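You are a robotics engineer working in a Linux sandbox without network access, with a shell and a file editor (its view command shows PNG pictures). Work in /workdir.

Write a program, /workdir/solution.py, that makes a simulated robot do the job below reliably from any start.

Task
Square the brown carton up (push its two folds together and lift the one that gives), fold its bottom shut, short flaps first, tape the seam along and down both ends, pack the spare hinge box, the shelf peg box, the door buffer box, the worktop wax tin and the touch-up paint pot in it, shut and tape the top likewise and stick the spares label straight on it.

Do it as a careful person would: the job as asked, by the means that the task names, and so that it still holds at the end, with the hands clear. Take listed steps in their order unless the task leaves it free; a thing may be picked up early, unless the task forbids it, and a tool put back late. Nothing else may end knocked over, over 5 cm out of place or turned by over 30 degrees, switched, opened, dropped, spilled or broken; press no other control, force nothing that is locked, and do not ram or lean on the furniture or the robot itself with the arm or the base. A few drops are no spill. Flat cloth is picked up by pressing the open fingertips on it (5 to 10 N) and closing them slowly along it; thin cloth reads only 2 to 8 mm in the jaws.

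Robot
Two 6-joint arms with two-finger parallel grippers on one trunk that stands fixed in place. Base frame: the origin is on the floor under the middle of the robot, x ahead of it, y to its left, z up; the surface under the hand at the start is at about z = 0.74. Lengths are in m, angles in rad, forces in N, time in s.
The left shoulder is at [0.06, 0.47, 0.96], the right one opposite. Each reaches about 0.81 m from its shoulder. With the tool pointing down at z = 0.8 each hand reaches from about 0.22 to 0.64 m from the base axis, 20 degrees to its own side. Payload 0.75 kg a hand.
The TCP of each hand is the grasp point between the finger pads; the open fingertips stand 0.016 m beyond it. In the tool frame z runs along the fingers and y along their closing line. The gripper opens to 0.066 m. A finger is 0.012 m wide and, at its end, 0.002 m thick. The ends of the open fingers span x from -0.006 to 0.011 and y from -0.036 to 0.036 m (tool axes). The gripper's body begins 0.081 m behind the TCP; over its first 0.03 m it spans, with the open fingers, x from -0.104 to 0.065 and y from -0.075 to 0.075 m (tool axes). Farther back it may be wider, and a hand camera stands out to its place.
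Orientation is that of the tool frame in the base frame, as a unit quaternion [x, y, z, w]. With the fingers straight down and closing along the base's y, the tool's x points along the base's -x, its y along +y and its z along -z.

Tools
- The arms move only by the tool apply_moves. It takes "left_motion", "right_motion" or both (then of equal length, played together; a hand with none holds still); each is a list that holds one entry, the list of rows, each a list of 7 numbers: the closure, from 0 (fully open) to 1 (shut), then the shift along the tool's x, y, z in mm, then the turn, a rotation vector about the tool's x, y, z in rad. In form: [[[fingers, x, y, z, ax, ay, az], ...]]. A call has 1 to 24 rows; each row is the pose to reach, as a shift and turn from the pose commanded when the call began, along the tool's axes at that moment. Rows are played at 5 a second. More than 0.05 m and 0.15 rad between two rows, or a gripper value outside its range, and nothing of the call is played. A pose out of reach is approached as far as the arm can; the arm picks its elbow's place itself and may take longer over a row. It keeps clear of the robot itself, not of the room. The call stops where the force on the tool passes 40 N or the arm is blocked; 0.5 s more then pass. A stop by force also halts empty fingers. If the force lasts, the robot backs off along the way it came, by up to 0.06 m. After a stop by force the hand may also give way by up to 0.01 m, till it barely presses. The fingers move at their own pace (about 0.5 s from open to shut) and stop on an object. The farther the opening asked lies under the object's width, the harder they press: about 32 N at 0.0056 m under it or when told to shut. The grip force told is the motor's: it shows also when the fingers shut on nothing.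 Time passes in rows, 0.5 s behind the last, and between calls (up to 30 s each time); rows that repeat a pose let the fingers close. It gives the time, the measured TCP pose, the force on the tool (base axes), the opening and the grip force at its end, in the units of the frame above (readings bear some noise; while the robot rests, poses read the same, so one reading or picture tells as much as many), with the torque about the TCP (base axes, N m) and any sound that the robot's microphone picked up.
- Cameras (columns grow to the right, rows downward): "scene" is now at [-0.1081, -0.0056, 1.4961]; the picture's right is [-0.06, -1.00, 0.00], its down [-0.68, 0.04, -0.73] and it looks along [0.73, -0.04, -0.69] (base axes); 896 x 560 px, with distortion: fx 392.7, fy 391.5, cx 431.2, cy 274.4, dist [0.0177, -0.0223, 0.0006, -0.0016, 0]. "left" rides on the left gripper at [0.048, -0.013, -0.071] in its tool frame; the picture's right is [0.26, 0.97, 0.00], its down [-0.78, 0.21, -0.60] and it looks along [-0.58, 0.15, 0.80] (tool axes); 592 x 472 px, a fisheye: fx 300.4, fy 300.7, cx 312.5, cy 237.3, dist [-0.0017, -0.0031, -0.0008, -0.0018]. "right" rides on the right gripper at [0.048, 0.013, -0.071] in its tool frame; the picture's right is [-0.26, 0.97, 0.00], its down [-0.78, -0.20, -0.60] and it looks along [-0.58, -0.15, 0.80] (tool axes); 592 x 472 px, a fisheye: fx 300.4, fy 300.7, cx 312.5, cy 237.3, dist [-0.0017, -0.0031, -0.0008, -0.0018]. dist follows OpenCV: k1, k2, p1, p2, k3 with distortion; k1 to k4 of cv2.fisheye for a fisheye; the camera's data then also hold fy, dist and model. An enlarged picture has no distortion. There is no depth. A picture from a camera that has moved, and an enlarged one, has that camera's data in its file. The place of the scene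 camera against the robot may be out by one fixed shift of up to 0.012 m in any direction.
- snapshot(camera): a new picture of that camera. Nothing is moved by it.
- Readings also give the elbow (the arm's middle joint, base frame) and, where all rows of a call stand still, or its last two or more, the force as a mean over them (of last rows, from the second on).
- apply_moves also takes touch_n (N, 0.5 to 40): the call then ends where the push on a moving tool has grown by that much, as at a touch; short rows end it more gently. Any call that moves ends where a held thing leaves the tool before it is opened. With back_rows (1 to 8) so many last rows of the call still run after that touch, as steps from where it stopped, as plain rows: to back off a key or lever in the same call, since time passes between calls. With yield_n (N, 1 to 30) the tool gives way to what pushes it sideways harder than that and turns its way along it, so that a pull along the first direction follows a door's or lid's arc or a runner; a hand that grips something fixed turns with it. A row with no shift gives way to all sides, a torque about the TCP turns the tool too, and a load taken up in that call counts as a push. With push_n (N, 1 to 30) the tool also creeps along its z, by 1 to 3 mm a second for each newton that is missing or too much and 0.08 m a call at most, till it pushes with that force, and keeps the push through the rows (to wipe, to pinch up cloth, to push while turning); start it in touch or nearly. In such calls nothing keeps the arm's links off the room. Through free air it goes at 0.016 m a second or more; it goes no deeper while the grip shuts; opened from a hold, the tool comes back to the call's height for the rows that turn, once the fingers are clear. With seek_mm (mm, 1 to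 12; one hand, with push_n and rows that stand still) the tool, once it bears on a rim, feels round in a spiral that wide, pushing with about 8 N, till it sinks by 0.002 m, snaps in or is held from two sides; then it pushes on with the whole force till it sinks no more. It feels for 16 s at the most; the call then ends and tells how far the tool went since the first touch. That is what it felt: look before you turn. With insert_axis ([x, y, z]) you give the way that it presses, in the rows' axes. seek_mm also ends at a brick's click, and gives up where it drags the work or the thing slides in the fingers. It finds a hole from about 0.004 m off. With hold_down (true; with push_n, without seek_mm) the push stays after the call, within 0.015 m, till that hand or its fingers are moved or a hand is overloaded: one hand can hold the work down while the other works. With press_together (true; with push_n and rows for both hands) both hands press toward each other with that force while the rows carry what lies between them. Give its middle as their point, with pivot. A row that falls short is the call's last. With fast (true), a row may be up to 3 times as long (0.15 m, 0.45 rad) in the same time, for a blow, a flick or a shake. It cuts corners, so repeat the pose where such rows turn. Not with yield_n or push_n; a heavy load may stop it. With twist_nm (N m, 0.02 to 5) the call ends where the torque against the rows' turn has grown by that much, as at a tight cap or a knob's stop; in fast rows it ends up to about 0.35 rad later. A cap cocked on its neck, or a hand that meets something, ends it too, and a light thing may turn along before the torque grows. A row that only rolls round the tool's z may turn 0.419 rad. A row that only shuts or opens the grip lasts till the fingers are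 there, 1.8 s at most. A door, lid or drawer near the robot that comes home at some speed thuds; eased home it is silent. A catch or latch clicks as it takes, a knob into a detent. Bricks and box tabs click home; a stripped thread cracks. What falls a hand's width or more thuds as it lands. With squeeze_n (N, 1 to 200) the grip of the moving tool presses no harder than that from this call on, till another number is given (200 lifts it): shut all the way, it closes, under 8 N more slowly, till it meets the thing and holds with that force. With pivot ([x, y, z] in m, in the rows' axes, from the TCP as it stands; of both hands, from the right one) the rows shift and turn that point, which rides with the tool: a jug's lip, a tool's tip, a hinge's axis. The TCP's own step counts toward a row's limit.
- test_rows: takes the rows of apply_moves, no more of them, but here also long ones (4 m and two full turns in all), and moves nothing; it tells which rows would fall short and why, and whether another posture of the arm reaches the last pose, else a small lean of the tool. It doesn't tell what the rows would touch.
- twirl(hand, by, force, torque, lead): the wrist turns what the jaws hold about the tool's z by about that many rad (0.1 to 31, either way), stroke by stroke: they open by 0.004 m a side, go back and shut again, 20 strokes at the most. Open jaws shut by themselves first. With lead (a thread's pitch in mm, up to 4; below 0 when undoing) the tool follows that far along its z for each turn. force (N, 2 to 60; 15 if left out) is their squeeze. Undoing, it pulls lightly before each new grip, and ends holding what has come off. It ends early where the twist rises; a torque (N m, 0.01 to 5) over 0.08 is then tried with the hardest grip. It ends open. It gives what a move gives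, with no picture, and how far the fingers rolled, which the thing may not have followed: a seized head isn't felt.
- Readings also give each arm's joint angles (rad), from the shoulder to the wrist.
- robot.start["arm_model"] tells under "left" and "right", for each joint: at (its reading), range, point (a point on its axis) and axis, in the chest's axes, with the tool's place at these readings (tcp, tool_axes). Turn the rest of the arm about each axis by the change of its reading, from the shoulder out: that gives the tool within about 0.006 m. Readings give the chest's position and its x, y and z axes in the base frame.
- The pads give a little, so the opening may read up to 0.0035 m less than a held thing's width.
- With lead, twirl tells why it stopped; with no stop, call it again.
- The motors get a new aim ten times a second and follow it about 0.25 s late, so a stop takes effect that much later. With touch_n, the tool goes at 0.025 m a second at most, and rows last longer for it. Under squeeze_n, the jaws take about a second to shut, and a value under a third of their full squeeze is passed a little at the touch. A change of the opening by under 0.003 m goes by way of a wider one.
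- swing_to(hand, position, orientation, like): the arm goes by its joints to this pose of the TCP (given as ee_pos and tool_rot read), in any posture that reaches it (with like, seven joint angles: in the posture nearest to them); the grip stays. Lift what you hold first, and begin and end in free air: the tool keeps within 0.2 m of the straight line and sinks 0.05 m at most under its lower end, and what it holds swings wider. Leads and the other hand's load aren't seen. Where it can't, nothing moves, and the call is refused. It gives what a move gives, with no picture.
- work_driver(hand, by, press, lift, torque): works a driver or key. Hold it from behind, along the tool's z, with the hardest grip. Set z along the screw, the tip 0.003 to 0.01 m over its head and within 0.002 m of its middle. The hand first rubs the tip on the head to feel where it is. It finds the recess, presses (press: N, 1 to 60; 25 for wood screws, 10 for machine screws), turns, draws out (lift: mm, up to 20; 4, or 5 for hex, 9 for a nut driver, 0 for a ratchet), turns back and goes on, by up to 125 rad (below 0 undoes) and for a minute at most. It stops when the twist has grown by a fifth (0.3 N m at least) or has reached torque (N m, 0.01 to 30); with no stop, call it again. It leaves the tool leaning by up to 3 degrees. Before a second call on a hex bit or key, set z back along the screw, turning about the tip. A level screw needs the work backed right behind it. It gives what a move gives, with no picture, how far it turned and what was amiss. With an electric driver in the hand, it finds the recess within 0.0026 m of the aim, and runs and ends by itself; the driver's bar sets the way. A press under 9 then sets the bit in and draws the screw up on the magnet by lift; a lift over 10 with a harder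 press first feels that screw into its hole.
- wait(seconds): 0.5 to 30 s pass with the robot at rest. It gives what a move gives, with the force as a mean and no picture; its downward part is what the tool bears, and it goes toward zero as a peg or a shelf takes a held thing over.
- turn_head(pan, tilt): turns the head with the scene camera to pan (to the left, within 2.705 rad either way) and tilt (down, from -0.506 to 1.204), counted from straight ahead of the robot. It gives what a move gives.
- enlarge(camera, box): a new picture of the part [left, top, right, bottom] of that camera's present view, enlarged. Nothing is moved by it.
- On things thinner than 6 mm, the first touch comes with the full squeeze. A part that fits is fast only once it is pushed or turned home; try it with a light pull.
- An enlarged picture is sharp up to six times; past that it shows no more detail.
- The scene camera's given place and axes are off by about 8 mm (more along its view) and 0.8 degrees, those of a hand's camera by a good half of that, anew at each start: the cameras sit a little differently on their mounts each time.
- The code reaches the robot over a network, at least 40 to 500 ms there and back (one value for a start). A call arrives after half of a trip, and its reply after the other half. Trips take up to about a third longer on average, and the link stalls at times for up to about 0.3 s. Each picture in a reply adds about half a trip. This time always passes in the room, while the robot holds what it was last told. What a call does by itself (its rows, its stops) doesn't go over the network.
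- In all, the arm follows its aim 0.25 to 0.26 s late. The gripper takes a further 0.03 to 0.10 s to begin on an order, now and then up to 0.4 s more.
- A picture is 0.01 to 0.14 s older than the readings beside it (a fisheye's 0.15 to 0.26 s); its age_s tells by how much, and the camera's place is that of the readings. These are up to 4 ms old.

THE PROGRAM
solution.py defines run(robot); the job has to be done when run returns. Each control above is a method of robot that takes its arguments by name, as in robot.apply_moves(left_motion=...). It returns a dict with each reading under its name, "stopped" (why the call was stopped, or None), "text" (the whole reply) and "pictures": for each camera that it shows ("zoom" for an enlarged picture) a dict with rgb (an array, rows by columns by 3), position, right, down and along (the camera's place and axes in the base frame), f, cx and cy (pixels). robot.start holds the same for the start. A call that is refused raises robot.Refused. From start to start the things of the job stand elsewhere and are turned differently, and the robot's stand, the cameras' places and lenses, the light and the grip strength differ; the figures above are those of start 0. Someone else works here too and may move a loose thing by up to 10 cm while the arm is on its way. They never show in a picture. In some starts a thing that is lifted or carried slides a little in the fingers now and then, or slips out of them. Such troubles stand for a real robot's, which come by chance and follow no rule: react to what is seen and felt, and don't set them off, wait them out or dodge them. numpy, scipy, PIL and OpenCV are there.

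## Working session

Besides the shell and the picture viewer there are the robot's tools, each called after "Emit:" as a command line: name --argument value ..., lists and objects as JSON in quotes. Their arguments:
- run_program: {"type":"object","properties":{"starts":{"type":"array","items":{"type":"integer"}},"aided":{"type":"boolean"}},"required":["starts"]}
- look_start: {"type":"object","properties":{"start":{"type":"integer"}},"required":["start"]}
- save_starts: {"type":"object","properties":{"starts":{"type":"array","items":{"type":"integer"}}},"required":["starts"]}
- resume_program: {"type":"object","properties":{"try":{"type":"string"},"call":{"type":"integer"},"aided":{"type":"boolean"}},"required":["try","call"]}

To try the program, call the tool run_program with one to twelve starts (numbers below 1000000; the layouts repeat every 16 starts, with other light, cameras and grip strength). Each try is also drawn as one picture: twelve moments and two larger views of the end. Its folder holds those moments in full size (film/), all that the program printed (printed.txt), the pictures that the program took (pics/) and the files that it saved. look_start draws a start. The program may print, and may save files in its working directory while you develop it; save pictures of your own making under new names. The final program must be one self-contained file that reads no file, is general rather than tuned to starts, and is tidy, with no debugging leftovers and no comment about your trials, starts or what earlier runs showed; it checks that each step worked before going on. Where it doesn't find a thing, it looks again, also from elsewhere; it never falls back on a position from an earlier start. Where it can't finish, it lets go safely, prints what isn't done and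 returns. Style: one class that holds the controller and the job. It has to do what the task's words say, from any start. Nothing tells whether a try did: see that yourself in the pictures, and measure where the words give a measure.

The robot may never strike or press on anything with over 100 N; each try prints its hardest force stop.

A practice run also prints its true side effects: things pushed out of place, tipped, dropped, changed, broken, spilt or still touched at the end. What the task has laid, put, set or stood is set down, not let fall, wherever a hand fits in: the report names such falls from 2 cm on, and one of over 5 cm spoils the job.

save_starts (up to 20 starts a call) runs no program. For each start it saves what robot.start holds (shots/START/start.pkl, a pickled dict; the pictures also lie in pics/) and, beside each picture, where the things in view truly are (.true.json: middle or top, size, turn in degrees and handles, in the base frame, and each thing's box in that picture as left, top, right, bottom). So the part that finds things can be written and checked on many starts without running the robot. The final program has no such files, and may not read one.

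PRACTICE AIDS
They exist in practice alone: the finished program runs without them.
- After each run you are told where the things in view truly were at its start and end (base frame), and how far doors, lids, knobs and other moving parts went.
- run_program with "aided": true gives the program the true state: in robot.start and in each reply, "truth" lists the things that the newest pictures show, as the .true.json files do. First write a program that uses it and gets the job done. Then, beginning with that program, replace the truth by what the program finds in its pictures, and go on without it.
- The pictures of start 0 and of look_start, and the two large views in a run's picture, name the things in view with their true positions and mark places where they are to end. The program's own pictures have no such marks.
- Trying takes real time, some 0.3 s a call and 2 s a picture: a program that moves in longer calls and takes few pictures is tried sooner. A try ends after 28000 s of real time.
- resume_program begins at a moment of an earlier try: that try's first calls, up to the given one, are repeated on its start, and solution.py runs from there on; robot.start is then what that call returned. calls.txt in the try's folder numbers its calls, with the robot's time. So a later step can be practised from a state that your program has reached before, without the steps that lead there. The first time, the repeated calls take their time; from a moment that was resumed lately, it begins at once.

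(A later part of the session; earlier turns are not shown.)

```bash
cd /workdir; cat src/00_head.py src/60_carton.py
```

```text
"""Squares, shuts, tapes, packs and labels a folding carton with two arms."""
import re
from contextlib import suppress
from functools import partial
from itertools import groupby, product
from types import SimpleNamespace

import cv2
import numpy as np
from scipy import ndimage
from scipy.optimize import least_squares
from scipy.spatial.transform import Rotation

X, Y, Z = np.eye(3)
HANDS = ("left", "right")
rad = np.radians

# The arms: shoulders, links, joint ranges, and how far each joint trails its aim.
SHOULDER = {"left": np.array([0.06, 0.47, 0.96]), "right": np.array([0.06, -0.47, 0.96])}
UPPER, CRANK, FORE, HAND = np.hypot(0.3, 0.06), np.arctan2(0.06, 0.3), 0.3, 0.2
Q_MIN = np.array([-3.054, -1.815, 0.035, -3.054, -1.832, -3.054])
Q_MAX = np.array([3.054, 1.221, 3.106, 3.054, 2.199, 3.054])
MIRROR = {"left": np.array([-1, 1, 1, -1, 1, -1]), "right": np.ones(6)}
FRICTION = np.array([0.005, 0.0098, 0.0088, 0.0036, 0.0032, 0.006])
GIVE = np.array([0.0095, 0.003, 0.0065, 0.012, 0.012, 0.04])
FARTHEST_LEAD = 0.057
FLANGE = np.array([[0.0, 0, 1], [0, 1, 0], [-1, 0, 0]])
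TIP, JAW, TABLE = 0.016, 0.066, 0.74
FINGER = np.array([(x, y, 0.0155) for x in (-0.0012, 0.0084) for y in (0.0003, 0.0012)]
                  + [(x, y, -0.012) for x in (-0.0114, 0.0137) for y in (0.0028, 0.0135)])
WORK, WORK_YAW = np.array([0.41, -0.145, TABLE]), rad(47)
PARKS = {"left": [0.3, 0.5, 1.08], "right": [0.26, -0.66, 1.1]}

# The carton: half its inner length and width, and the hinges of its short and long flaps from its middle.
LENGTH, WIDTH, HINGE, FLAP, BOARD = 0.12, 0.085, (0.047, 0.0505), 0.085, 0.0037
INVERTED, UPRIGHT = TABLE + HINGE[1] + FLAP, TABLE + HINGE[1] + BOARD
FLAPS = ("far flap", "left flap", "near flap", "right flap")
FAR, LEFT, NEAR, RIGHT = range(4)

# Colours, by log(red / green), log(blue / green) and log(green), each less that of the table.
COLOURS = {
    "blue": lambda u, v, w: (u < -0.45) & (v > 0.55),
    "bluish": lambda u, v, w: (u < -0.4) & (v > 0.4),
    "yellow": lambda u, v, w: (u < 0.13) & (v < -0.45),
    "red": lambda u, v, w: (u > 0.55) & (v > -0.12),
    "orange": lambda u, v, w: (u > 0.3) & (v < -0.4 * u) & (v > -1.75 * u),
    "green": lambda u, v, w: (u < -0.2) & (v < -0.65 * u) & (v < 0.25),
    "tape": lambda u, v, w: (v < -0.28) & (u > -0.2 * v) & (v < -1.6 * u),
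    "white": lambda u, v, w: (w > 0.1) & (v > 0.15) & (u > -0.33) & (u < 0),
    "dark": lambda u, v, w: (w < -0.5) & (v > 0.13) & (u < -0.03) & (u > -0.42),
}
COMPASS = np.array([np.cos(rad(np.arange(0, 360, 7.5))), np.sin(rad(np.arange(0, 360, 7.5)))])

# The goods: colour, size and whether they are round; then their places in the carton, out of the short flaps' way.
GOODS = {
    "spare hinge box": ("blue", np.array([0.078, 0.050, 0.034]), False),
    "shelf peg box": ("yellow", np.array([0.058, 0.040, 0.026]), False),
    "door buffer box": ("red", np.array([0.070, 0.036, 0.030]), False),
    "worktop wax tin": ("orange", np.array([0.052, 0.052, 0.027]), True),
    "touch-up paint pot": ("green", np.array([0.042, 0.042, 0.050]), True),
}
BERTHS = dict(zip(GOODS, np.array([(0, -35, -3), (0, 45, -3), (0, -35, 31), (0, -33, 61), (0, 45, 23)]) / 1000))
# The tape gun, x from handle to roller and z along the roll's axis: its parts, and balls that enclose it.
HANDLE, ROLL, ROLLER = np.array([-0.088, -0.017, 0]), np.array([0.035, 0.0095, 0.001]), np.array([0.142, -0.0505, 0])
GUN_PARTS = {"tape gun": (ROLL, (0.052, 0.052, 0.028)), "gun's handle": (HANDLE, (0.064, 0.012, 0.016)),
             "gun's head": ((0.11, -0.035, 0), (0.045, 0.03, 0.028))}
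GUN_PLATE = np.array([(x, y, -28) for x, y in ((140, -61.5), (95, -48.5), (-40.5, -33.5), (-40.5, 22), (65, 21.5), (147, -52.5))]) / 1000
GUN_GRIP = np.array([-0.078, -0.017, -0.004])
GUN_BALLS = np.array([[0.02, 0, -0.004, 0.03], [0.036, 0.01, 0, 0.058], [0.142, -0.051, 0.012, 0.017],
                      [0.142, -0.051, -0.012, 0.017], [0.1, -0.03, 0, 0.03], [-0.14, -0.017, 0, 0.02]])
# The roller's way in mm from the middle of the carton's top, the gun's pitch and skew, and its push ahead and upward
# in N. The way runs inside the card because the gun gives in the jaws; the skew keeps its side plate off the far edge.
TAPE_ON = [(175, 50, 55, -10, 0, 0), (162, 25, 58, -10, 0, 0), (162, -44, 66, -11, 0, 0), (123, -44, 67, -11, -5, 0),
           (123, -20, 64, -8, -5, 2), (124, 5, 60, -3, -5, 2), (124, 20, 56, 0, -3, 0), (114, 20, 56, 0, 0, 0),
           (108, 6, 56, 0, 0, -4), (80, 4, 60, 0, 0, -7), (35, 4, 62, 0, 0, -7)]
TAPE_OFF = [(-40, 3, 54, 0, 0, -7), (-110, 3, 45, 0, 0, -7), (-128, 4, 35, 0, 0, -6), (-141, 2, 30, 0, 0, 0),
            (-141, -12, 29, 0, 0, 0), (-116, -12, 29, 0, 5, 0), (-116, -48, 29, 0, 5, 0), (-135, -46, 45, 0, 2, 0),
            (-165, -30, 52, 0, 0, 0), (-185, 65, 54, 0, 0, 0)]
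LABEL = np.array([0.114, 0.076, 0])
LEVEL_DOUBT = np.array([0.05, 0.05, 0, 0, 0, 1])


    # ---- seeing the carton ----

    def frame(self):
        """The carton's middle on the table, and the level directions along and across it."""
        x, y, yaw, _ = self.carton.row
        return np.array([x, y, TABLE]), heading(yaw), heading(yaw + np.pi / 2)

    def faces(self):
        return carton_faces(self.carton.upper, self.carton.lower)

    def solid(self):
        return carton_points(self.faces(), [self.carton.row], self.carton.height)[0]

    def note_carton(self):
        """Enter the carton's body, its contents and its upper flaps among the things to keep clear of."""
        solid, level = self.solid(), flat([0, 0, 0], self.carton.row[2])
        body = put(inverse(level), (solid if self.carton.height is None else solid[np.r_[:8, 16:24]]).reshape(-1, 3))
        self.things["carton"] = (along(level, (body.min(axis=0) + body.max(axis=0)) / 2), np.ptp(body, axis=0) / 2)
        self.things.update({name: (self.berth(name), GOODS[name][1] / 2) for name in self.packed})
        for name, face in zip(FLAPS, solid[8:16:2]):
            self.things.pop(name, None)
            if self.carton.height is not None:
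                run, rise = face[1] - face[0], face[3] - face[0]
                self.things[name] = (tool(face.mean(axis=0), run, rise), np.array([0.002, FLAP / 2, np.linalg.norm(run) / 2]))

    def see_carton(self, shifted=0.012, turned_by=4, sheared=0, bent=(0, 0, 0, 0), least=0.2):
        """Fit the carton and its upper flaps anew, within so much of where they are thought to be; gives the view."""
        points = self.solid().reshape(-1, 3)
        middle = (points.min(axis=0) + points.max(axis=0)) / 2
        view = self.look(middle, 0.25 + shifted)
        spread = [shifted, shifted, rad(turned_by), rad(sheared) + 1e-4]
        row, fit = fit_carton(view, self.faces(), self.carton.row, self.carton.height, spread)
        if any(bent):
            for k in np.flatnonzero(bent):
                self.carton.upper[k] = fit_flap(view, self.carton, row, k, bent[k])
            row, fit = fit_carton(view, self.faces(), row, self.carton.height, np.minimum(spread, [0.008, 0.008, 0.05, 0.07]))
        if fit < least:
            raise Trouble("the carton is not as it should be")
        self.carton.row = row
        self.note_carton()
        return view

    def find_carton(self, bent=(0, 0, 0, 0)):
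        """With the hands away, look for the carton where it should be and, if it is not plainly there, all round."""
        self.note_carton()
        self.park()
        carton = self.carton
        loose = max(*carton.upper, *carton.lower) < rad(70)
        with suppress(Trouble):
            return self.see_carton(0.03, 10, 12 if loose else 4, bent, least=0.28)
        view = self.look([*carton.row[:2], TABLE + 0.08], 0.42)
        angles = carton.row[3:] if not loose else rad([45, 68, 91, 114] if carton.height else [2, 24, 46, 68])
        fits = [fit_carton(view, self.faces(), [*carton.row[:3], angle], carton.height, [0.12, 0.12, rad(40), rad(12 if loose else 4)])
                for angle in angles]
        before, carton.row = carton.row, max(fits, key=lambda fit: fit[1])[0]
        try:
            return self.see_carton(0.012, 4, 6, bent)
        except Trouble:
            carton.row = before
            raise

    # ---- moving the carton ----

    def together(self, paths, push):
        """The hands meet the carton at the second poses of their paths, take it along and leave it for the last."""
        if not paths:
            raise Trouble("the carton is out of reach")
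        for hand, path in paths.items():
            self.travel(hand, path)
        self.see_carton(0.006, 2)
        push = {hand: np.broadcast_to(push[hand], (len(path) - 2, 3)) for hand, path in paths.items()}
        self.move({hand: path[1] for hand, path in paths.items()}, step=0.005)
        self.move({hand: path[1:-1] for hand, path in paths.items()}, step=0.012, turn=0.06, push=push)
        self.move({hand: path[-2:] for hand, path in paths.items()}, step=0.01)

    def pinch(self, frames, spins, turns, dips):
        """Press the long walls between the hands, and take the point between them through frames, spinning it.

        Open jaws that face their wall keep it from turning; a hand that has to come at a slant presses with shut ones.
        """
        paths, push = {}, {}
        for hand, side in zip(HANDS, (1, -1)):
            choices, wall = [], side * (WIDTH + BOARD) * Y
            for turn, dip, roll in product(turns, dips, (1, -1)):
                way = heading(side * rad(turn - 90))
                T = tip(wall, way, roll * np.cross(Z, way))
                path = [F @ turned(turned(T, np.cross(Z, way), rad(dip) * np.cos(spin) ** 3, wall), Y, spin, wall)
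                        for F, spin in zip(frames, spins)]
                choices.append([shift(path[0], side * 0.03 * frames[0][:3, 1])] + path + [shift(path[-1], side * 0.03 * frames[-1][:3, 1])])
            try:
                paths[hand], self.closure[hand] = self.choose(hand, choices[:2 * len(dips)], 0, ("carton", *FLAPS, *HANDS), near=0.012), 0.0
            except NoRoom:
                if len(turns) == 1:
                    raise
                paths[hand], self.closure[hand] = self.choose(hand, choices, 1, ("carton", *FLAPS, *HANDS), near=0.012), 1.0
            push[hand] = [-side * 5 * F[:3, 1] for F in frames]
        self.together(paths, push)

    def slide(self, place, yaw, within=0.012):
        """Slide the standing carton to a place."""
        for _ in range(4):
            z = max(self.carton.height - 0.025, UPRIGHT + 0.005)
            here, goal = flat([*self.carton.row[:2], z], self.carton.row[2]), flat([*place[:2], z], yaw)
            if steps(here, goal, within, 6 * within) == 1:
                return
            self.pinch([between(here, goal, t) for t in np.linspace(0, 1, 5)], np.zeros(5), (0, 25, 45), (25, 35, 45))
            self.carton.row[:3] = *place[:2], yaw
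            self.find_carton()
        raise Trouble("the carton does not follow the hands")

    def turn_over(self):
        """Lift the carton between the hands, turn it end over end and stand it on its taped bottom."""
        middle, yaw = self.frame()[0], self.carton.row[2]
        heights = [INVERTED - 0.028, *[0.935] * 9, UPRIGHT + 0.04, UPRIGHT + 0.027]
        frames, spins = [flat([*middle[:2], z], yaw) for z in heights], np.r_[0, np.linspace(0, np.pi, 9), np.pi, np.pi]
        try:
            self.pinch(frames, spins, (0,), (18, 26))
        except NoRoom:
            self.pinch(frames, -spins, (0,), (18, 26))
        self.carton.height, self.carton.row[3] = UPRIGHT, np.pi - self.carton.row[3]
        self.carton.upper, self.carton.lower = self.carton.lower, self.carton.upper
        self.find_carton((10, 10, 10, 10))

    # ---- squaring it up ----

    def stopping_paths(self, middle, yaw):
        """For a lying carton there, the choices for the hand that stops its left fold."""
        a, b = heading(yaw), heading(yaw + np.pi / 2)
        stops = []
        for turn, dip, roll in product((0, 20, 35), (50, 58), (1, -1)):
            way = heading(yaw + rad(turn))
            T = resting(tip(middle - 0.14 * a - 0.035 * b, dipped(way, dip), roll * way), TABLE, 0)
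            stops.append([shift(T, 0.04 * Z), T, shift(T, 0.016 * a)])
        return stops

    def pressing_paths(self, middle, yaw, angle):
        """The choices for the hand that pushes the right fold toward the left one and lifts it."""
        a, b = heading(yaw), heading(yaw + np.pi / 2)
        folds = [middle + (LENGTH + 0.173 * np.cos(t)) * a - 0.035 * b + max(0.16 * np.sin(t) - 0.0056, 0) * Z
                 for t in np.linspace(angle, rad(90), 12)]
        arcs = [[resting(tip(fold, dipped(way, dip), roll * way), fold[2], 0) for fold in folds]
                for way, dip, roll in product((-a, -heading(yaw - rad(20))), (58, 66), (1, -1))]
        return [[shift(arc[0], 0.016 * a + 0.04 * Z), shift(arc[0], 0.016 * a)] + arc for arc in arcs]

    def raising_paths(self, middle, yaw, angle):
        """The choices for taking the lying tube by a short flap and standing it on end; hung by the left one, it opens further."""
        a, b = heading(yaw), heading(yaw + np.pi / 2)
        wall = np.array([np.cos(angle), 0, np.sin(angle)])
        lying = pose(middle + BOARD * Z, np.column_stack([a, b, Z]))
        f, n = heading(WORK_YAW), heading(WORK_YAW + np.pi / 2)
        standing = pose(WORK + WIDTH * n + (INVERTED - TABLE) * Z, np.column_stack([-f, -Z, -n]))
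        lying, standing = along(lying, WIDTH * wall), along(standing, WIDTH * wall)
        roof, balls = (pose(WIDTH * wall), np.array([LENGTH, INVERTED - TABLE, BOARD / 2])), hand_balls(0.55)
        grips = [(-1, up, slant) for slant, up in product((42, 50, 58), (0.05, 0.035, 0.02))]
        grips += [(1, up, slant) for slant, up in product((42, 50), (0, -0.012, -0.025))]
        paths = []
        for (side, up, slant), roll, swing in product(grips, (-1, 1), (0.4, 0, -0.4)):
            fingers = np.cos(rad(slant)) * Y - np.sin(rad(slant)) * wall
            grip = tool([side * (LENGTH + BOARD / 2), -0.115, 0] + up * wall, fingers, roll * np.cross(Y, wall))
            clear = shift(grip, 0.03 * wall - 0.04 * Y)
            if all((box_distance(*roof, put(between(grip, clear, t), balls[:, :3])) > balls[:, 3]).all() for t in (0, 0.3, 0.6)):
                way, end = [lying, shift(lying, 0.03 * Z)], turned(standing, Z, rad(12) * (side < 0), WORK + WIDTH * n + LENGTH * f)
                for t, z in zip(np.linspace(0, 1, 7)[1:], (0.9, 0.92, 0.925, 0.925, 0.92, 0.895)):
                    T = between(lying, end, t)
                    way.append(shift(turned(T, Z, swing * np.sin(np.pi * t), T[:3, 3]), (z - T[2, 3]) * Z))
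                paths.append([lying @ clear] + [T @ grip for T in way + [end]] + [end @ clear])
        return paths

    def rate_site(self, middle, yaw):
        """How well the flat carton could be squared up there."""
        sheet = put(flat(middle, yaw), np.mgrid[-0.12:0.291:0.041, -0.135:0.136:0.045, 0.01:1].reshape(3, -1).T)
        if min(box_distance(*box, sheet).min() for name, box in self.things.items() if name != "carton") < 0.008:
            return -1.0
        if sheet[:, 0].min() < self.edge:
            return -1.0
        worst = 1.0
        for hand, closure, paths in (("left", 1, self.stopping_paths(middle, yaw)), ("right", 1, self.pressing_paths(middle, yaw, rad(2))),
                                     ("right", 0.55, self.raising_paths(middle, yaw, rad(39)))):
            best = -1.0
            for path in paths:
                best = max(best, self.rate(hand, path, closure, ("carton", *HANDS), 0.012))
                if best >= worst:
                    break
            worst = min(worst, best)
            if worst < 0.3:
                break
        return worst

    def lay_ready(self):
        """Slide the flat carton to where both hands can work on it."""
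        sites = [(np.array([x, y, TABLE]), rad(yaw)) for x, y, yaw
                  in product((0.47, 0.45, 0.49, 0.43, 0.51, 0.415, 0.4), (-0.13, -0.11, -0.155, -0.09, -0.18), (-90, -80, -72, -100))]
        best, most = None, 0.3
        for site in sites:
            score = self.rate_site(*site)
            if score > most:
                best, most = site, score + 0.02
            if most > 0.85:
                break
        if best is None:
            raise Trouble("there is no room to open the carton")
        for _ in range(4):
            here, goal = flat(self.frame()[0], self.carton.row[2]), flat(*best)
            if steps(here, goal, 0.008, rad(3)) == 1:
                return
            paths = {}
            for hand, x, side in (("left", -0.08, 1), ("right", 0.125, -1)):
                touches = [resting(tip([x, 0, 0], dipped(heading(way), dip), roll * heading(way + np.pi / 2)), 0.008, 0)
                           for dip, way, roll in product((75, 60, 45, 35), rad([60 - 35 * side, 90 - 35 * side]), (1, -1))]
                with suppress(Trouble):
                    paths[hand] = self.choose(hand, [[shift(here @ T, 0.04 * Z), here @ T, goal @ T, shift(goal @ T, 0.04 * Z)]
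                                                     for T in touches], 1, ("carton", *HANDS), near=0.012)
            self.closure.update(left=1.0, right=1.0)
            self.together(paths, {hand: -7 * Z for hand in paths})
            self.carton.row[:3] = *best[0][:2], best[1]
            self.find_carton()

    def push_folds(self):
        """Push the two folds together and lift the right one, till the tube is nearly square."""
        (middle, a, _), (yaw, angle) = self.frame(), self.carton.row[2:]
        paths = {}
        for hand, choices in (("left", self.stopping_paths(middle, yaw)), ("right", self.pressing_paths(middle, yaw, angle))):
            paths[hand] = self.choose(hand, choices, 1, ("carton", *HANDS), near=0.012)
            self.closure[hand] = 1.0
            self.travel(hand, paths[hand])
        self.see_carton(0.006, 2, 3)
        for hand in HANDS if angle < rad(4) else ["left"]:
            self.touch_table(hand, paths[hand][1])
            paths[hand] = [shift(T, (self.at(hand)[2, 3] - paths[hand][1][2, 3]) * Z) for T in paths[hand]]
        stop, arc = paths.values()
        self.move({"left": stop[1:], "right": arc[1:3]}, step=0.004)
        softness = max(GIVE @ (levers(hand, self.q[hand], put(self.aim[hand], TIP * Z)) @ a) ** 2 for hand in HANDS)
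        forces = np.interp(np.linspace(angle, rad(90), 12), rad([14, 28, 45, 65]), [min(27, FARTHEST_LEAD / softness), 19, 11, 6])
        self.move({"left": stop[2:] * 12, "right": arc[2:]}, step=0.006,
                  push={"left": np.outer(forces, a) - 6 * Z, "right": np.outer(forces, -a)})
        self.move({"left": stop[2:] * 3, "right": arc[-3:-8:-2]}, step=0.01, push={"left": -3 * Z})
        self.move({"left": stop[1::-1], "right": [shift(arc[-7], 0.045 * a), shift(arc[-7], 0.06 * a + 0.04 * Z)]}, step=0.01)
        self.carton.row[3] = rad(42)
        self.find_carton()
        if self.carton.row[3] < rad(32):
            raise Trouble("the carton has not opened far enough")

    def stand_up(self):
        """Take the tube by a flap and stand it on its top."""
        angle = self.carton.row[3] + rad(6)
        path = self.choose("right", self.raising_paths(self.frame()[0], *self.carton.row[2:]), 0.55, ("carton",), near=0.012)
        self.closure["right"] = 0.55
        self.travel("right", path)
        self.see_carton(0.006, 2, 3)
        self.go("right", path[1], step=0.01)
        self.grip(1, "right")
        self.see_carton(0.006, 2, 5)
        if self.gap("right") < 0.0008:
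            raise Trouble("the flap is not in the jaws")
        self.go("right", path[2:-2], step=0.02, turn=0.07)
        self.go("right", path[-2], step=0.005)
        wanted = WORK + WIDTH * (heading(WORK_YAW + np.pi / 2) - heading(WORK_YAW + angle))
        self.carton.row, self.carton.height = np.array([*wanted[:2], WORK_YAW, angle]), INVERTED
        self.grip(0.55, "right")
        self.go("right", path[-1], step=0.012)
        self.find_carton()
```

```bash
cd /workdir; cat src/30_motion.py
```

```text
class Packer:
    """The controller and the job."""

    def __init__(self, robot):
        self.robot, self.now = robot, robot.start
        self.rng = np.random.default_rng(0)
        self.aim, self.q, self.lead, self.sent, self.closure, self.load = {}, {}, {}, {}, {}, {}
        self.push, self.nose = {}, {hand: TIP * Z for hand in HANDS}
        self.offset, self.camera_error = {hand: np.zeros(6) for hand in HANDS}, np.zeros(6)
        self.scene = self.table_tones = self.gun = self.label = None
        self.carton = SimpleNamespace(row=np.array([0.42, -0.2, rad(-85), rad(2)]), height=None, upper=np.zeros(4), lower=np.zeros(4))
        self.sightings, self.touches, self.edge, self.left_edge = [], [], 0.24, 0.35
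        self.goods, self.held, self.packed, self.heard, self.drift = {}, {}, [], "", 0.0
        self.things = {"trunk": (pose([-0.07, 0, 0.4]), np.array([0.257, 0.68, 0.435]))}
        for hand in HANDS:
            self.closure[hand] = 0.0
            self.settle(hand)
            self.sent[hand] = forward(hand, self.q[hand] - sag(hand, self.q[hand]))

    # ---- readings ----

    def call(self, name, **arguments):
        try:
            reply = getattr(self.robot, name)(**arguments)
        except self.robot.Refused as refusal:
            raise NoRoom(f"the robot refuses: {refusal}") from None
        if "left_ee_pos" in reply:
            self.now = reply
        self.heard += " ".join(re.findall(r"heard:.*", reply["text"]))
        return reply

    def at(self, hand):
        return forward(hand, self.joints(hand))

    def joints(self, hand):
        return self.offset[hand] + MIRROR[hand] * np.delete(self.now[hand + "_joint angles"], 2)

    def gap(self, hand):
        return self.now[hand + "_finger_gap"]

    def lag(self, hand):
        return self.at(hand)[:3, 3] - self.aim[hand][:3, 3]

    def settle(self, hand):
        """Take the measured pose for the aim."""
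        self.aim[hand], self.q[hand] = self.at(hand), self.joints(hand)
        self.lead[hand], self.push[hand] = np.zeros(6), np.zeros(3)

    def true_up(self, hand):
        """In free air the tool should stand at its aim; what it lacks is put down to the record of the command."""
        for _ in range(2):
            if steps(self.at(hand), self.aim[hand], 0.004, 0.04) > 1:
                aim, self.q[hand] = self.aim[hand], self.joints(hand)
                self.sent[hand] = self.command(hand, self.q[hand], np.zeros(3))
                self.go(hand, aim, step=0.02, turn=0.08)

    # ---- moves ----

    def command(self, hand, q, force):
        """What to send for a posture, aiming off for friction, weight and the force to be given."""
        self.lead[hand] = np.clip(self.lead[hand] + 4 * (q - self.q[hand]), -FRICTION, FRICTION)
        self.q[hand], self.aim[hand], self.push[hand] = q, forward(hand, q), force
        torque = levers(hand, q, put(self.aim[hand], self.nose[hand])) @ force
        if hand in self.load:
            weight, balls = self.load[hand]
            torque += weight * levers(hand, q, put(self.aim[hand], balls[0, :3]))[:, 2]
        return forward(hand, q - self.offset[hand] + self.lead[hand] - sag(hand, q) + GIVE * torque)

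    def play(self, tracks, **options):
        """Send each hand through its postures and forces, one a row."""
        poses = {hand: [self.sent[hand]] for hand in tracks}
        for row in zip(*tracks.values()):
            goals = {hand: self.command(hand, *entry) for hand, entry in zip(tracks, row)}
            n = max(steps(poses[hand][-1], T, 0.048, 0.145) for hand, T in goals.items())
            for hand, T in goals.items():
                poses[hand] += [between(poses[hand][-1], T, i / n) for i in range(1, n + 1)]
        for first in range(1, len(poses[hand]), 24):
            for hand, sent in poses.items():
                rows = inverse(self.sent[hand]) @ np.array(sent[first:first + 24])
                options[hand + "_motion"] = [np.c_[np.full(len(rows), self.closure[hand]), 1000 * rows[:, :3, 3],
                                                   Rotation.from_matrix(rows[:, :3, :3]).as_rotvec()].tolist()]
                self.sent[hand] = sent[first + len(rows) - 1]
            self.check_move(self.call("apply_moves", **options), tracks)

    def check_move(self, reply, hands):
        short = re.findall(r"short by ([0-9.]+) m and ([0-9.]+) rad", reply["text"])
        if reply["stopped"] or any(float(far) > 0.008 or float(turn) > 0.05 for far, turn in short):
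            for hand in hands:
                self.settle(hand)
                self.sent[hand] = pose(reply[hand + "_ee_pos"], Rotation.from_quat(reply[hand + "_tool_rot"]).as_matrix())
            why = reply["stopped"] or "out of reach"
            raise (Slip if "left the tool" in why else Trouble)("a move fell short: " + why)

    def swing(self, hand, rows):
        """Go to the last of some postures joint by joint, as is best where the wrist is nearly straight."""
        before, (q, force) = self.q[hand], rows[-1]
        T = self.command(hand, q, force)
        try:
            reply = self.call("swing_to", hand=hand, position=T[:3, 3].tolist(), like=np.insert(MIRROR[hand] * q, 2, 0).tolist(),
                              orientation=Rotation.from_matrix(T[:3, :3]).as_quat().tolist())
        except NoRoom:
            self.q[hand] = before
            return self.play({hand: rows})
        self.sent[hand] = T
        self.check_move(reply, [hand])

    def move(self, paths, step=0.03, turn=0.1, rest=0, push=None, **options):
        """Straight moves through the poses given for each hand, the hands in step.

        push gives, for a hand, the force that it is to bear on the work with: one for all poses or one for each.
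        """
        paths = {h: [p] if isinstance(p, np.ndarray) else list(p) for h, p in paths.items()}
        forces = {h: np.broadcast_to((push or {}).get(h, 0.0), (len(p), 3)) for h, p in paths.items()}
        tracks, last = {h: [(self.q[h], self.push[h])] for h in paths}, dict(self.aim)
        for k, leg in enumerate(zip(*paths.values())):
            n = max(max(steps(last[h], T, step, turn), int(np.linalg.norm(forces[h][k] - tracks[h][-1][1]) / 3))
                    for h, T in zip(paths, leg))
            for hand, T in zip(paths, leg):
                before = tracks[hand][-1][1]
                for t in np.arange(1, n + 1) / n:
                    q = nearest_posture(hand, between(last[hand], T, t), tracks[hand][-1][0])
                    if q is None or (q < Q_MIN).any() or (q > Q_MAX).any():
                        raise Trouble(f"the {hand} hand cannot reach {T[:3, 3].round(2)}")
                    tracks[hand].append((q, before + t * (forces[hand][k] - before)))
                last[hand] = T
        self.play({h: t[1:] + t[-1:] * rest for h, t in tracks.items()}, **options)

    def go(self, hand, path, push=0.0, **options):
        self.move({hand: path}, push={hand: push}, **options)

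    def by(self, hand, offset, **options):
        self.go(hand, shift(self.aim[hand], offset), **options)

    def grip(self, closure, *hands, **options):
        self.closure.update({hand: float(closure) for hand in hands})
        self.play({hand: [(self.q[hand], self.push[hand])] * 3 for hand in hands}, **options)

    def regrip(self, hand, gap, T, push=0.0):
        """Change the opening on the way to a pose; card that slides out of the jaws meanwhile is no mishap."""
        self.closure[hand] = 1 - gap / JAW
        for _ in range(3):
            with suppress(Slip):
                return self.go(hand, T, push, step=0.003, rest=2)

    def bear(self, hand, force, reach=0.02):
        """Push with a force on what the fingers meet within reach of their aim."""
        way, gone, more = unit(force), 0.0, 0.0
        for _ in range(6):
            self.by(hand, more * way, push=force, step=0.004)
            more = self.lag(hand) @ way
            gone += more
            if abs(more) < 0.002:
                return
            if abs(gone) > reach:
                break
        raise Trouble(f"the {hand} hand does not meet the carton where it should")

    def balls(self, hand, closure=None):
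        balls = hand_balls(self.closure[hand] if closure is None else closure)
        return np.vstack([balls, self.load[hand][1]]) if hand in self.load else balls

    def clearances(self, hand, track, closure=None, without=()):
        """For each posture, how far the arm and its load stay from each thing in the room."""
        points, radii = arm_balls(hand, np.atleast_2d(track), self.balls(hand, closure))
        gaps = [points[..., 2] - TABLE + 0.03 * ("table" in without) * (np.arange(len(radii)) < 8)]
        gaps += [box_distance(*box, points) for name, box in self.things.items() if name not in without]
        other = HANDS[hand == "left"]
        if other not in without:
            others, their_radii = arm_balls(other, self.q[other][None], self.balls(other))
            gaps.append((np.linalg.norm(points[:, :, None] - others[0], axis=-1) - their_radii).min(axis=-1))
        return (np.array(gaps) - radii).min(axis=-1).T

    def route(self, hand, goal):
        """Corners of a free way to a posture, found by growing a tree from each end."""
        start = self.q[hand]
        need = np.minimum(self.clearances(hand, [start, goal]).min(axis=0) - 0.002, 0.03)

        def free(a, b):
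            track = np.linspace(a, b, int(np.abs(b - a).max() / 0.03) + 2)
            blocked = (self.clearances(hand, track) < need).any(axis=1)
            return (True, b) if not blocked.any() else (False, track[max(blocked.argmax() - 2, 0)])

        if free(start, goal)[0]:
            return [start, goal]
        low = np.maximum(np.minimum(start, goal) - 0.7, Q_MIN + 0.1)
        high = np.minimum(np.maximum(start, goal) + 0.7, Q_MAX - 0.1)
        low[2] = max(low[2], 0.5)
        trees = [[[start]], [[goal]]]
        for count in range(1500):
            target, tips = self.rng.uniform(low, high), {}
            for side in (count % 2, 1 - count % 2):
                branch = min(trees[side], key=lambda way: np.linalg.norm(way[-1] - target))
                joined, target = free(branch[-1], target)
                tips[side] = branch + [target]
                trees[side].append(tips[side])
            if joined:
                way = tips[0] + tips[1][::-1]
                way = np.vstack([np.linspace(a, b, 4, endpoint=False) for a, b in zip(way, way[1:])] + [goal])
                corners = [0]
                while corners[-1] < len(way) - 1:
                    i = corners[-1]
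                    corners.append(next((j for j in range(len(way) - 1, i, -1) if free(way[i], way[j])[0]), i + 1))
                return way[corners]
        raise Trouble(f"no free way for the {hand} hand")

    def travel(self, hand, path):
        """Go round everything to the first pose of path, in a posture that can follow the rest."""
        path = [path] if isinstance(path, np.ndarray) else path
        tracks = [follow(hand, path, q) for q in postures(hand, path[0])]
        tracks = [t for t in tracks if t[0] > 0]
        if not tracks:
            raise Trouble(f"the {hand} hand cannot reach {path[0][:3, 3].round(2)}")
        for _ in range(5):
            goal = max(tracks, key=lambda t: min(t[0], 0.3) - 0.02 * np.abs(t[1][0] - self.q[hand]).sum())[1][0]
            if self.pass_through(hand, self.route(hand, goal)):
                return self.true_up(hand)
        raise Trouble(f"the {hand} wrist keeps turning the other way")

    def pass_through(self, hand, corners):
        """Follow a route from posture to posture, and tell whether the wrist has kept to it."""
        track = []
        for leg, (a, b) in enumerate(zip(corners, corners[1:]), 1):
            n = int(np.abs(b - a).max() / 0.12) + 1
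            while True:
                poses = [forward(hand, q) for q in np.linspace(a, b, n + 1)]
                if all(steps(A, B, 0.036, 0.115) == 1 for A, B in zip(poses, poses[1:])):
                    break
                n += 1 + n // 8
            track += [(leg * (abs(q[4]) < 0.24), q) for q in np.linspace(a, b, n + 1)[1:]]
        track[-2:] = [(0, q) for _, q in track[-2:]]
        for straight, part in groupby(track, lambda entry: entry[0]):
            rows = [(q, np.zeros(3)) for _, q in part]
            if straight:
                self.swing(hand, rows)
            else:
                self.play({hand: rows})
            if np.abs(self.joints(hand) - self.q[hand]).max() > 0.5:
                self.q[hand] = self.joints(hand)
                return False
        return True

    def rate(self, hand, path, closure, without, near):
        """How well an arm can follow a path: up to 1, and below 0 if it cannot."""
        room, track = best_track(hand, path)
        if room < 0.02:
            return -1.0
        gap = self.clearances(hand, track, closure, ("table", *without)).min()
        return min(room / 0.3, 1) / 3 + min(gap / near, 1) * 2 / 3 if gap > 0 else max(gap * 10, -0.9)

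    def choose(self, hand, paths, closure=None, without=(), near=0.02):
        """Of many paths, listed from the most wanted on, the best that the arm can follow."""
        best, most = None, 0.0
        for i, path in enumerate(paths):
            cost = 0.1 * i / len(paths)
            if most > 1 - cost:
                break
            score = self.rate(hand, path, closure, without, near) - cost
            if score > most:
                best, most = path, score
        if best is None:
            raise NoRoom(f"the {hand} hand has no room for its work")
        return best

    def back_off(self, hand):
        """Draw a hand back and up from whatever it touches."""
        self.settle(hand)
        for offset in (0.03 * Z - 0.04 * self.aim[hand][:3, 2], 0.04 * Z, -0.04 * self.aim[hand][:3, 2]):
            if follow(hand, [self.aim[hand], shift(self.aim[hand], offset)], self.q[hand])[0] > 0:
                return self.by(hand, offset, step=0.012)
```

```bash
cd /workdir; cat src/70_flaps.py; for k in 1 2 3 4; do echo "--- $k"; grep -v "^\[[0-9]*\] touch\|trim" runs/122_start$k/log.txt | cut -c1-150 | head -${N:-0}; done
```

```text
    # ---- the flaps ----

    def hinge(self, k):
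        """The middle of an upper flap's hinge, the way along it and the level way into the carton."""
        middle, f, n = self.frame()
        e, way = heading(self.carton.row[2] + self.carton.row[3]), 1 if k < 2 else -1
        root = middle + way * (WIDTH * e if k % 2 else LENGTH * f) + (self.carton.height + HINGE[k % 2] - TABLE) * Z
        return (root, f, -way * n) if k % 2 else (root, e, -way * np.cross(e, Z))

    def on_flap(self, k, run, bend, r, off=0.0):
        """A point off a flap's outer face, run along its hinge and r from it, at a bend in degrees."""
        root, way, inward = self.hinge(k)
        return root + run * way + r * dipped(inward, bend - 90) - (off + BOARD) * dipped(inward, bend)

    def bend(self, k):
        return np.degrees(self.carton.upper[k])

    def expect(self, k, bend):
        self.carton.upper[k] = rad(bend)
        self.note_carton()

    def hold_carton(self, k=LEFT):
        """The left hand keeps the carton in place: it bears on the edge of a flap, or grips the left one if that is spread."""
        spread = self.bend(LEFT) < -20
        k = LEFT if spread else k
        _, _, inward = self.hinge(k)
        if spread:
            holds = [tool(self.on_flap(k, 0, bend, FLAP - 0.016, -BOARD / 2), dipped(inward, 90 + bend), roll * inward)
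                     for bend, roll in product((self.bend(k) - 8, self.bend(k) - 16), (1, -1))]
            paths = [[along(T, [0, 0, -0.055]), T] for T in holds]
        else:
            run, turns = (0.05, [0]) if k == LEFT else (0.025, [25, 35, 45, 55])
            edge = self.on_flap(k, run, self.bend(k), FLAP, -BOARD / 2)
            holds = [turned(tool(edge + 0.004 * inward + 0.01 * Z, dipped(inward, dip), roll * np.cross(Z, inward)), Z, rad(turn), edge)
                     for turn, (dip, roll) in product(turns, ((11, 1), (19, -1)))]
            paths = [[shift(T, 0.04 * Z), T] for T in holds]
        self.closure["left"] = 0.0 if k == LEFT else 1.0
        path = self.choose("left", paths, None, (FLAPS[k], "right"), near=0.01)
        self.travel("left", path)
        self.see_carton(0.006, 2)
        self.go("left", path[1], step=0.008)
        if spread:
            self.grip(1, "left")
            if self.gap("left") < 0.0008:
                raise Trouble("the flap is not in the jaws")
        else:
            self.bear("left", -10 * Z, 0.012)
        return path[0]

    def let_carton_go(self, clear):
        if self.bend(LEFT) < -20:
            self.grip(0, "left")
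        self.go("left", clear, step=0.01)
        self.park()

    def square(self):
        """Push the near wall round, well past the right angle, till the tube stays square."""
        for _ in range(3):
            if self.carton.row[3] > rad(79):
                return
            clear = self.hold_carton()
            (root, e, _), (_, f, n), yaw = self.hinge(NEAR), self.frame(), self.carton.row[2]
            corner = root + WIDTH * e - 0.015 * Z
            points = [corner - 0.13 * heading(yaw + t) - BOARD * heading(yaw + t - np.pi / 2)
                      for t in np.linspace(self.carton.row[3], rad(136), 7)]
            paths = [[tip(point, dipped(f, dip), roll * n) for point in [points[0] - 0.03 * f] + points]
                     for dip, roll in product((45, 55, 35), (1, -1))]
            path = self.choose("right", paths, 1, ("carton", *FLAPS))
            self.closure["right"] = 1.0
            self.travel("right", path)
            self.go("right", path[1:], step=0.01)
            self.go("right", path[-2::-1], step=0.02)
            self.carton.row[:2] += WIDTH * (e - heading(yaw + rad(82)))[:2]
            self.carton.row[3] = rad(82)
            self.note_carton()
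            self.park("right")
            self.let_carton_go(clear)
            self.find_carton()
        if self.carton.row[3] < rad(75):
            raise Trouble("the carton is not square")

    def crease(self, k):
        """With the jaws astride a short wall, press its flap far down into the carton, so that it stays shut."""
        (root, e, inward), (_, f, n) = self.hinge(k), self.frame()
        if k == NEAR:
            turns = np.linspace(min(self.carton.upper[k], rad(70)), rad(75), 7)
            arc = (0.066j - np.r_[0.04, np.full(7, 0.008)]) * np.exp(-1j * np.r_[turns[0], turns])
            fingers, margin, way_in = 0.55 * n - Z, 0.004, [*zip(arc.real, arc.imag), (0.055, 0.008), (0.055, -0.031)]
        else:
            fingers, margin, way_in = 0.45 * f + 0.55 * n - Z, 0.013, [(0.034, 0.1), (0.036, 0.05), (0.042, 0), (0.042, -0.031)]

        def place(x, z, gap, roll):
            """The tool with its inner fingertip x inward of the hinge and z above it."""
            return tip(root + 0.04 * e + x * inward + z * Z, fingers, roll * inward, -roll * gap / 2)

        paths = [[place(x, z, JAW, roll) for x, z in way_in] for roll in (1, -1)]
        path = self.choose("right", paths, 0, ("carton", FLAPS[k]), near=0.01)
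        self.closure["right"] = 0.0
        self.travel("right", path)
        self.go("right", path[1:], step=0.009, push=[0 * Z] * (len(path) - 2) + [-7 * Z])
        nearest = 0.019 if self.bend(k) < 65 else 0.012
        for x in np.arange(nearest, way_in[-1][0] - 0.003, 0.01)[::-1]:
            self.regrip("right", x + margin, place(x, -0.031, x + margin, 1 if path is paths[0] else -1), -10 * Z)
        self.regrip("right", JAW, path[-1])
        self.by("right", 0.125 * Z, step=0.015)
        self.expect(k, 87)

    def dragging_path(self, k, sense, bends, dips, way, roll):
        """The fingers lie over a flap's edge and draw it toward them: inward if sense is 1, outward if it is -1."""
        path = []
        for bend in bends:
            dip = np.interp(abs(bend), *dips)
            off = (sense - 1) * BOARD / 2
            if dip + sense * bend < 90:
                point = self.on_flap(k, 0, bend, FLAP - 0.004, -BOARD / 2) + 0.025 * dipped(way, dip) + 0.013 * dipped(way, dip - 90)
            else:
                point = self.on_flap(k, 0, bend, 0.06, off + sense * 0.002)
            path.append(tip(point, dipped(way, dip), roll * np.cross(Z, way)))
        return [shift(path[0], 0.04 * Z)] + path

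    def drag_far_flap(self):
        clear, (_, f, _) = self.hold_carton(), self.frame()
        paths = [self.dragging_path(FAR, 1, np.linspace(self.bend(FAR), 100, 11), ([0, 20, 70], [low, low + 2, high]), f, roll)
                 for high, low, roll in product((88, 80), (45, 38, 30), (1, -1))]
        path = self.choose("right", paths, 1, ("carton", FLAPS[FAR], FLAPS[NEAR]), near=0.01)
        self.closure["right"] = 1.0
        self.travel("right", path)
        self.go("right", path[1:], step=0.01)
        self.go("right", path[-2:-5:-1] + [shift(path[-4], 0.07 * Z)], step=0.015)
        self.expect(FAR, 45)
        self.let_carton_go(clear)

    def shut_short_flaps(self):
        """Fold the near flap and the far flap in, and crease them till they stay shut."""
        for k in (NEAR, FAR):
            for _ in range(4):
                if self.bend(k) > 84.5:
                    break
                if k == FAR and self.bend(k) < 25:
                    self.drag_far_flap()
                elif k == NEAR and self.bend(k) < 45:
                    clear = self.hold_carton(FAR)
                    self.crease(k)
                    self.let_carton_go(clear)
                else:
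                    self.crease(k)
                self.find_carton(np.where(np.arange(4) == k, 45, 10))
            if self.bend(k) <= 79:
                raise Trouble("a short flap stands too high")

    def top(self):
        """The middle of the shut carton's top."""
        return np.array([*self.carton.row[:2], self.carton.height + HINGE[1] + BOARD])

    def shut_long_flaps(self):
        """Fold both long flaps in together, and leave the left fingertips across the seam to hold them."""
        _, f, n = self.frame()
        paths = {}
        for hand, k, way, dips, closure in (("left", LEFT, -n, (26, 33, 33), 0), ("right", RIGHT, unit(n + 0.6 * f), (30, 45, 55), 1)):
            marks = [(self.bend(k), 0.035)] + [(t, 0.004) for t in [*np.linspace(self.bend(k), 0, 3), *range(15, 91, 15)]]
            choices = [[tip(self.on_flap(k, -0.05, t, 0.062, off), dipped(way, np.interp(t, (-45, 0, 90), dips)), roll * np.cross(Z, way))
                        for t, off in marks] for roll in (1, -1)]
            paths[hand] = self.choose(hand, choices, closure, ("carton", *FLAPS, *HANDS))
            self.closure[hand] = float(closure)
            self.travel(hand, paths[hand])
        self.see_carton(0.006, 2)
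        push = {hand: [(t > 0) * (3 + t / 20) * dipped(inward, t) for t in (0, 0, 0, 15, 30, 45, 60, 75)]
                for hand, inward in zip(HANDS, (-n, n))}
        self.move({hand: path[1:7] for hand, path in paths.items()}, step=0.008, push={hand: push[hand][:6] for hand in HANDS})
        if (self.lag("left") - self.lag("right")) @ n > 0.032:
            self.move({hand: path[0] for hand, path in paths.items()}, step=0.01)
            self.expect(NEAR, 75)
            self.expect(FAR, 75)
            raise Trouble("the short flaps are in the way")
        self.move({hand: path[7:9] for hand, path in paths.items()}, step=0.008, push={hand: push[hand][6:] for hand in HANDS})
        self.go("right", resting(paths["right"][-1], self.top()[2] - 0.002, 0), step=0.004, push=-8 * Z)
        self.go("left", resting(paths["left"][-1], self.top()[2] + 0.002), step=0.004, push=-4 * Z)
        self.carton.upper[:] = np.pi / 2
        before = self.top()
        self.see_carton(0.02, 6, 4)
        over = resting(shift(paths["left"][-1], self.top() - before - 0.033 * n), self.top()[2])
        self.go("left", shift(over, 0.002 * Z), step=0.005, push=-4 * Z)
        self.go("left", over, push=-16 * Z)
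        self.by("right", 0.03 * Z + 0.03 * dipped(unit(-n - 0.6 * f), -55), step=0.01)
        self.park("right")
        self.see_carton(0.008, 3, 3, (0, 0, 0, 45))
        if self.bend(RIGHT) < 78:
            raise Trouble("the long flaps have not stayed down")
        self.expect(RIGHT, 90)

    def spread_long_flaps(self):
        """Bend both long flaps outward together, to make room for a hand."""
        if max(self.bend(LEFT), self.bend(RIGHT)) < -26:
            return
        _, f, n = self.frame()
        paths = {}
        for hand, k, ways in (("left", LEFT, [-n]), ("right", RIGHT, [unit(n + 0.3 * f), n])):
            choices = [self.dragging_path(k, -1, np.linspace(self.bend(k), -95, 11), ([0, 80], [dip, dip + 18]), way, roll)
                       for way, dip, roll in product(ways, (40, 33), (1, -1))]
            paths[hand] = self.choose(hand, choices, 1, (FLAPS[k], *HANDS), near=0.01)
            self.closure[hand] = 1.0
            self.travel(hand, paths[hand])
        self.see_carton(0.006, 2)
        self.move({hand: path[1:] for hand, path in paths.items()}, step=0.008)
        self.move({hand: path[-2:4:-1] + [shift(path[5], 0.06 * Z)] for hand, path in paths.items()}, step=0.012)
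        self.expect(LEFT, -38)
        self.expect(RIGHT, -38)
        self.find_carton((10, 35, 10, 35))
        if max(self.bend(LEFT), self.bend(RIGHT)) > -26:
            raise Trouble("the long flaps have not stayed out")
--- 1
--- 2
--- 3
--- 4
```

```bash
cd /workdir; grep -v "touch\|trim" runs/122_start1/log.txt | cut -c1-130 | sed -n 8,80p
```

```text
== clear_away shelf peg box [153] 291s
== clear_away worktop wax tin [154] 292s
== clear_table  [155] 294s
[166] C 0.380 -0.102 -76 3 f0.43 e1,-0,-1 wNone t0
== survey  [166] 310s
[169] C 0.380 -0.102 -75 3 f0.39 e1,-0,-0 w2.0 t0
[175] C 0.466 -0.128 -78 3 f0.42 e1,0,-0 wNone t0
== lay_ready  [175] 338s
[180] C 0.467 -0.128 -78 3 f0.39 e2,0,-0 w2.0 t0
[195] C 0.487 -0.162 -80 44 f0.29 e6,7,0 wNone t0
== push_folds  [195] 382s
[198] C 0.482 -0.170 -80 50 f0.37 e1,-1,0 w48.8 t0
[201] C 0.490 -0.167 -82 44 f0.37 e2,-2,-0 w43.3 t0
[208] C 0.369 -0.171 44 59 f0.37 e3,-0,0 wNone t90 |0/- 0/- 0/0 0/-0
== stand_up  [208] 412s
[212] C 0.369 -0.171 44 59 f0.35 e4,-1,-0 w58.9 t90 |0/-0 0/0 0/0 0/-0
[225] C 0.391 -0.148 39 79 f0.35 e3,-0,-0 wNone t90 |0/- 0/- 0/- 0/-
== square  [225] 444s
== slide  [225] 444s
[227] C 0.391 -0.148 39 79 f0.34 e3,-0,-0 w79.5 t90 |0/-0 0/-1 0/1 0/-0
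[245] C 0.397 -0.147 40 84 f0.37 e3,-0,-0 wNone t90 |-2/- -1/- 72/- -4/-
[258] C 0.394 -0.142 41 82 f0.37 e3,0,0 wNone t90 |-2/- -0/- 69/- -4/-
[270] C 0.393 -0.140 41 82 f0.37 e2,0,0 wNone t90 |-3/- 0/- 72/- -3/-
[283] C 0.392 -0.139 41 82 f0.37 e3,-0,-0 wNone t90 |-3/- -1/- 69/- -4/-
[283] shut_and_tape: a short flap stands too high shut_and_tape:1910 shut_short_flaps:1573
[293] C 0.392 -0.139 41 82 f0.38 e2,-0,-0 wNone t90 |-3/- -1/- 75/- -2/-
== survey  [293] 574s
== slide  [293] 574s
[305] C 0.390 -0.138 40 82 f0.38 e3,1,0 wNone t90 |-2/- -0/- 70/- -4/-
[318] C 0.388 -0.140 40 82 f0.36 e3,-0,-0 wNone t90 |-2/- 0/- 68/- -3/-
[332] C 0.389 -0.137 39 81 f0.36 e3,0,0 wNone t90 |-3/- -1/- 69/- -4/-
[345] C 0.386 -0.139 39 82 f0.36 e3,-0,0 wNone t90 |-2/- -0/- 69/- -2/-
[345] shut_and_tape: a short flap stands too high shut_and_tape:1910 shut_short_flaps:1573
[355] C 0.386 -0.139 39 82 f0.37 e3,-1,0 wNone t90 |-2/- -0/- 68/- -2/-
== survey  [355] 690s
[362] C 0.386 -0.139 39 82 f0.35 e3,-0,0 w81.7 t90 |-2/- -0/-1 68/164 -2/-1
[371] C 0.413 -0.147 47 82 f0.37 e3,-1,0 wNone t90 |-2/- -0/- 68/- -2/-
== slide  [371] 717s
[382] C 0.410 -0.149 47 82 f0.39 e3,-1,-0 wNone t90 |-3/- 0/- 70/- -3/-
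[392] C 0.407 -0.152 47 82 f0.37 e2,-0,0 wNone t90 |-3/- -1/- 72/- -4/-
[404] C 0.404 -0.154 47 82 f0.38 e2,-1,0 wNone t90 |-4/- -0/- 72/- -4/-
[415] C 0.400 -0.157 47 82 f0.38 e2,-0,0 wNone t90 |-3/- 0/- 72/- -3/-
[415] shut_and_tape: a short flap stands too high shut_and_tape:1910 shut_short_flaps:1573
[425] C 0.401 -0.157 47 82 f0.39 e2,-0,-0 wNone t90 |-3/- 0/- 72/- -3/-
== survey  [425] 818s
== slide  [425] 818s
[436] C 0.398 -0.159 47 81 f0.37 e3,-0,0 wNone t90 |-3/- -1/- 72/- -4/-
[447] C 0.397 -0.160 47 81 f0.38 e3,-0,-0 wNone t90 |-4/- -0/- 72/- -4/-
[460] C 0.392 -0.163 47 82 f0.38 e2,-0,-0 wNone t90 |-3/- 0/- 79/- -3/-
[472] C 0.391 -0.164 47 81 f0.37 e3,-1,0 wNone t90 |-3/- -1/- 82/- -4/-
[476] C 0.391 -0.164 47 81 f0.37 e3,-1,0 w81.7 t90 |-3/-1 -1/-1 82/164 -4/-1
[491] C 0.386 -0.163 44 88 f0.33 e3,0,0 wNone t90 |42/- -0/- 84/- -4/-
[504] C 0.386 -0.143 35 87 f0.34 e4,-0,0 wNone t90 |100/- -2/- 85/- -3/-
== shut_short_flaps  [504] 1007s
[510] C 0.386 -0.143 36 87 f0.33 e4,0,1 w87.7 t90 |100/100 -2/-1 85/101 -3/-1
[519] C 0.412 -0.149 47 88 f0.36 e3,-0,-0 wNone t90 |100/- -2/- 85/- -3/-
== slide  [519] 1034s
[523] C 0.412 -0.149 47 88 f0.32 e3,-1,0 w87.7 t90 |100/99 -2/-1 85/101 -3/-1
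[528] C 0.411 -0.153 47 88 f0.34 e4,-2,0 w88.2 t90 |90/93 90/86 90/101 90/91
[533] C 0.408 -0.150 47 88 f0.32 e2,-0,0 w88.3 t90 |90/95 90/88 90/103 88/91
== shut_long_flaps  [533] 1067s
[539] shut_and_tape: a move fell short: stopped in row 8 (right hand): the held thing left the tool; the commanded pose is now the
[549] Stopped because a move fell short: stopped in row 8 (right hand): the held thing left the tool; the commanded pose is now th
```

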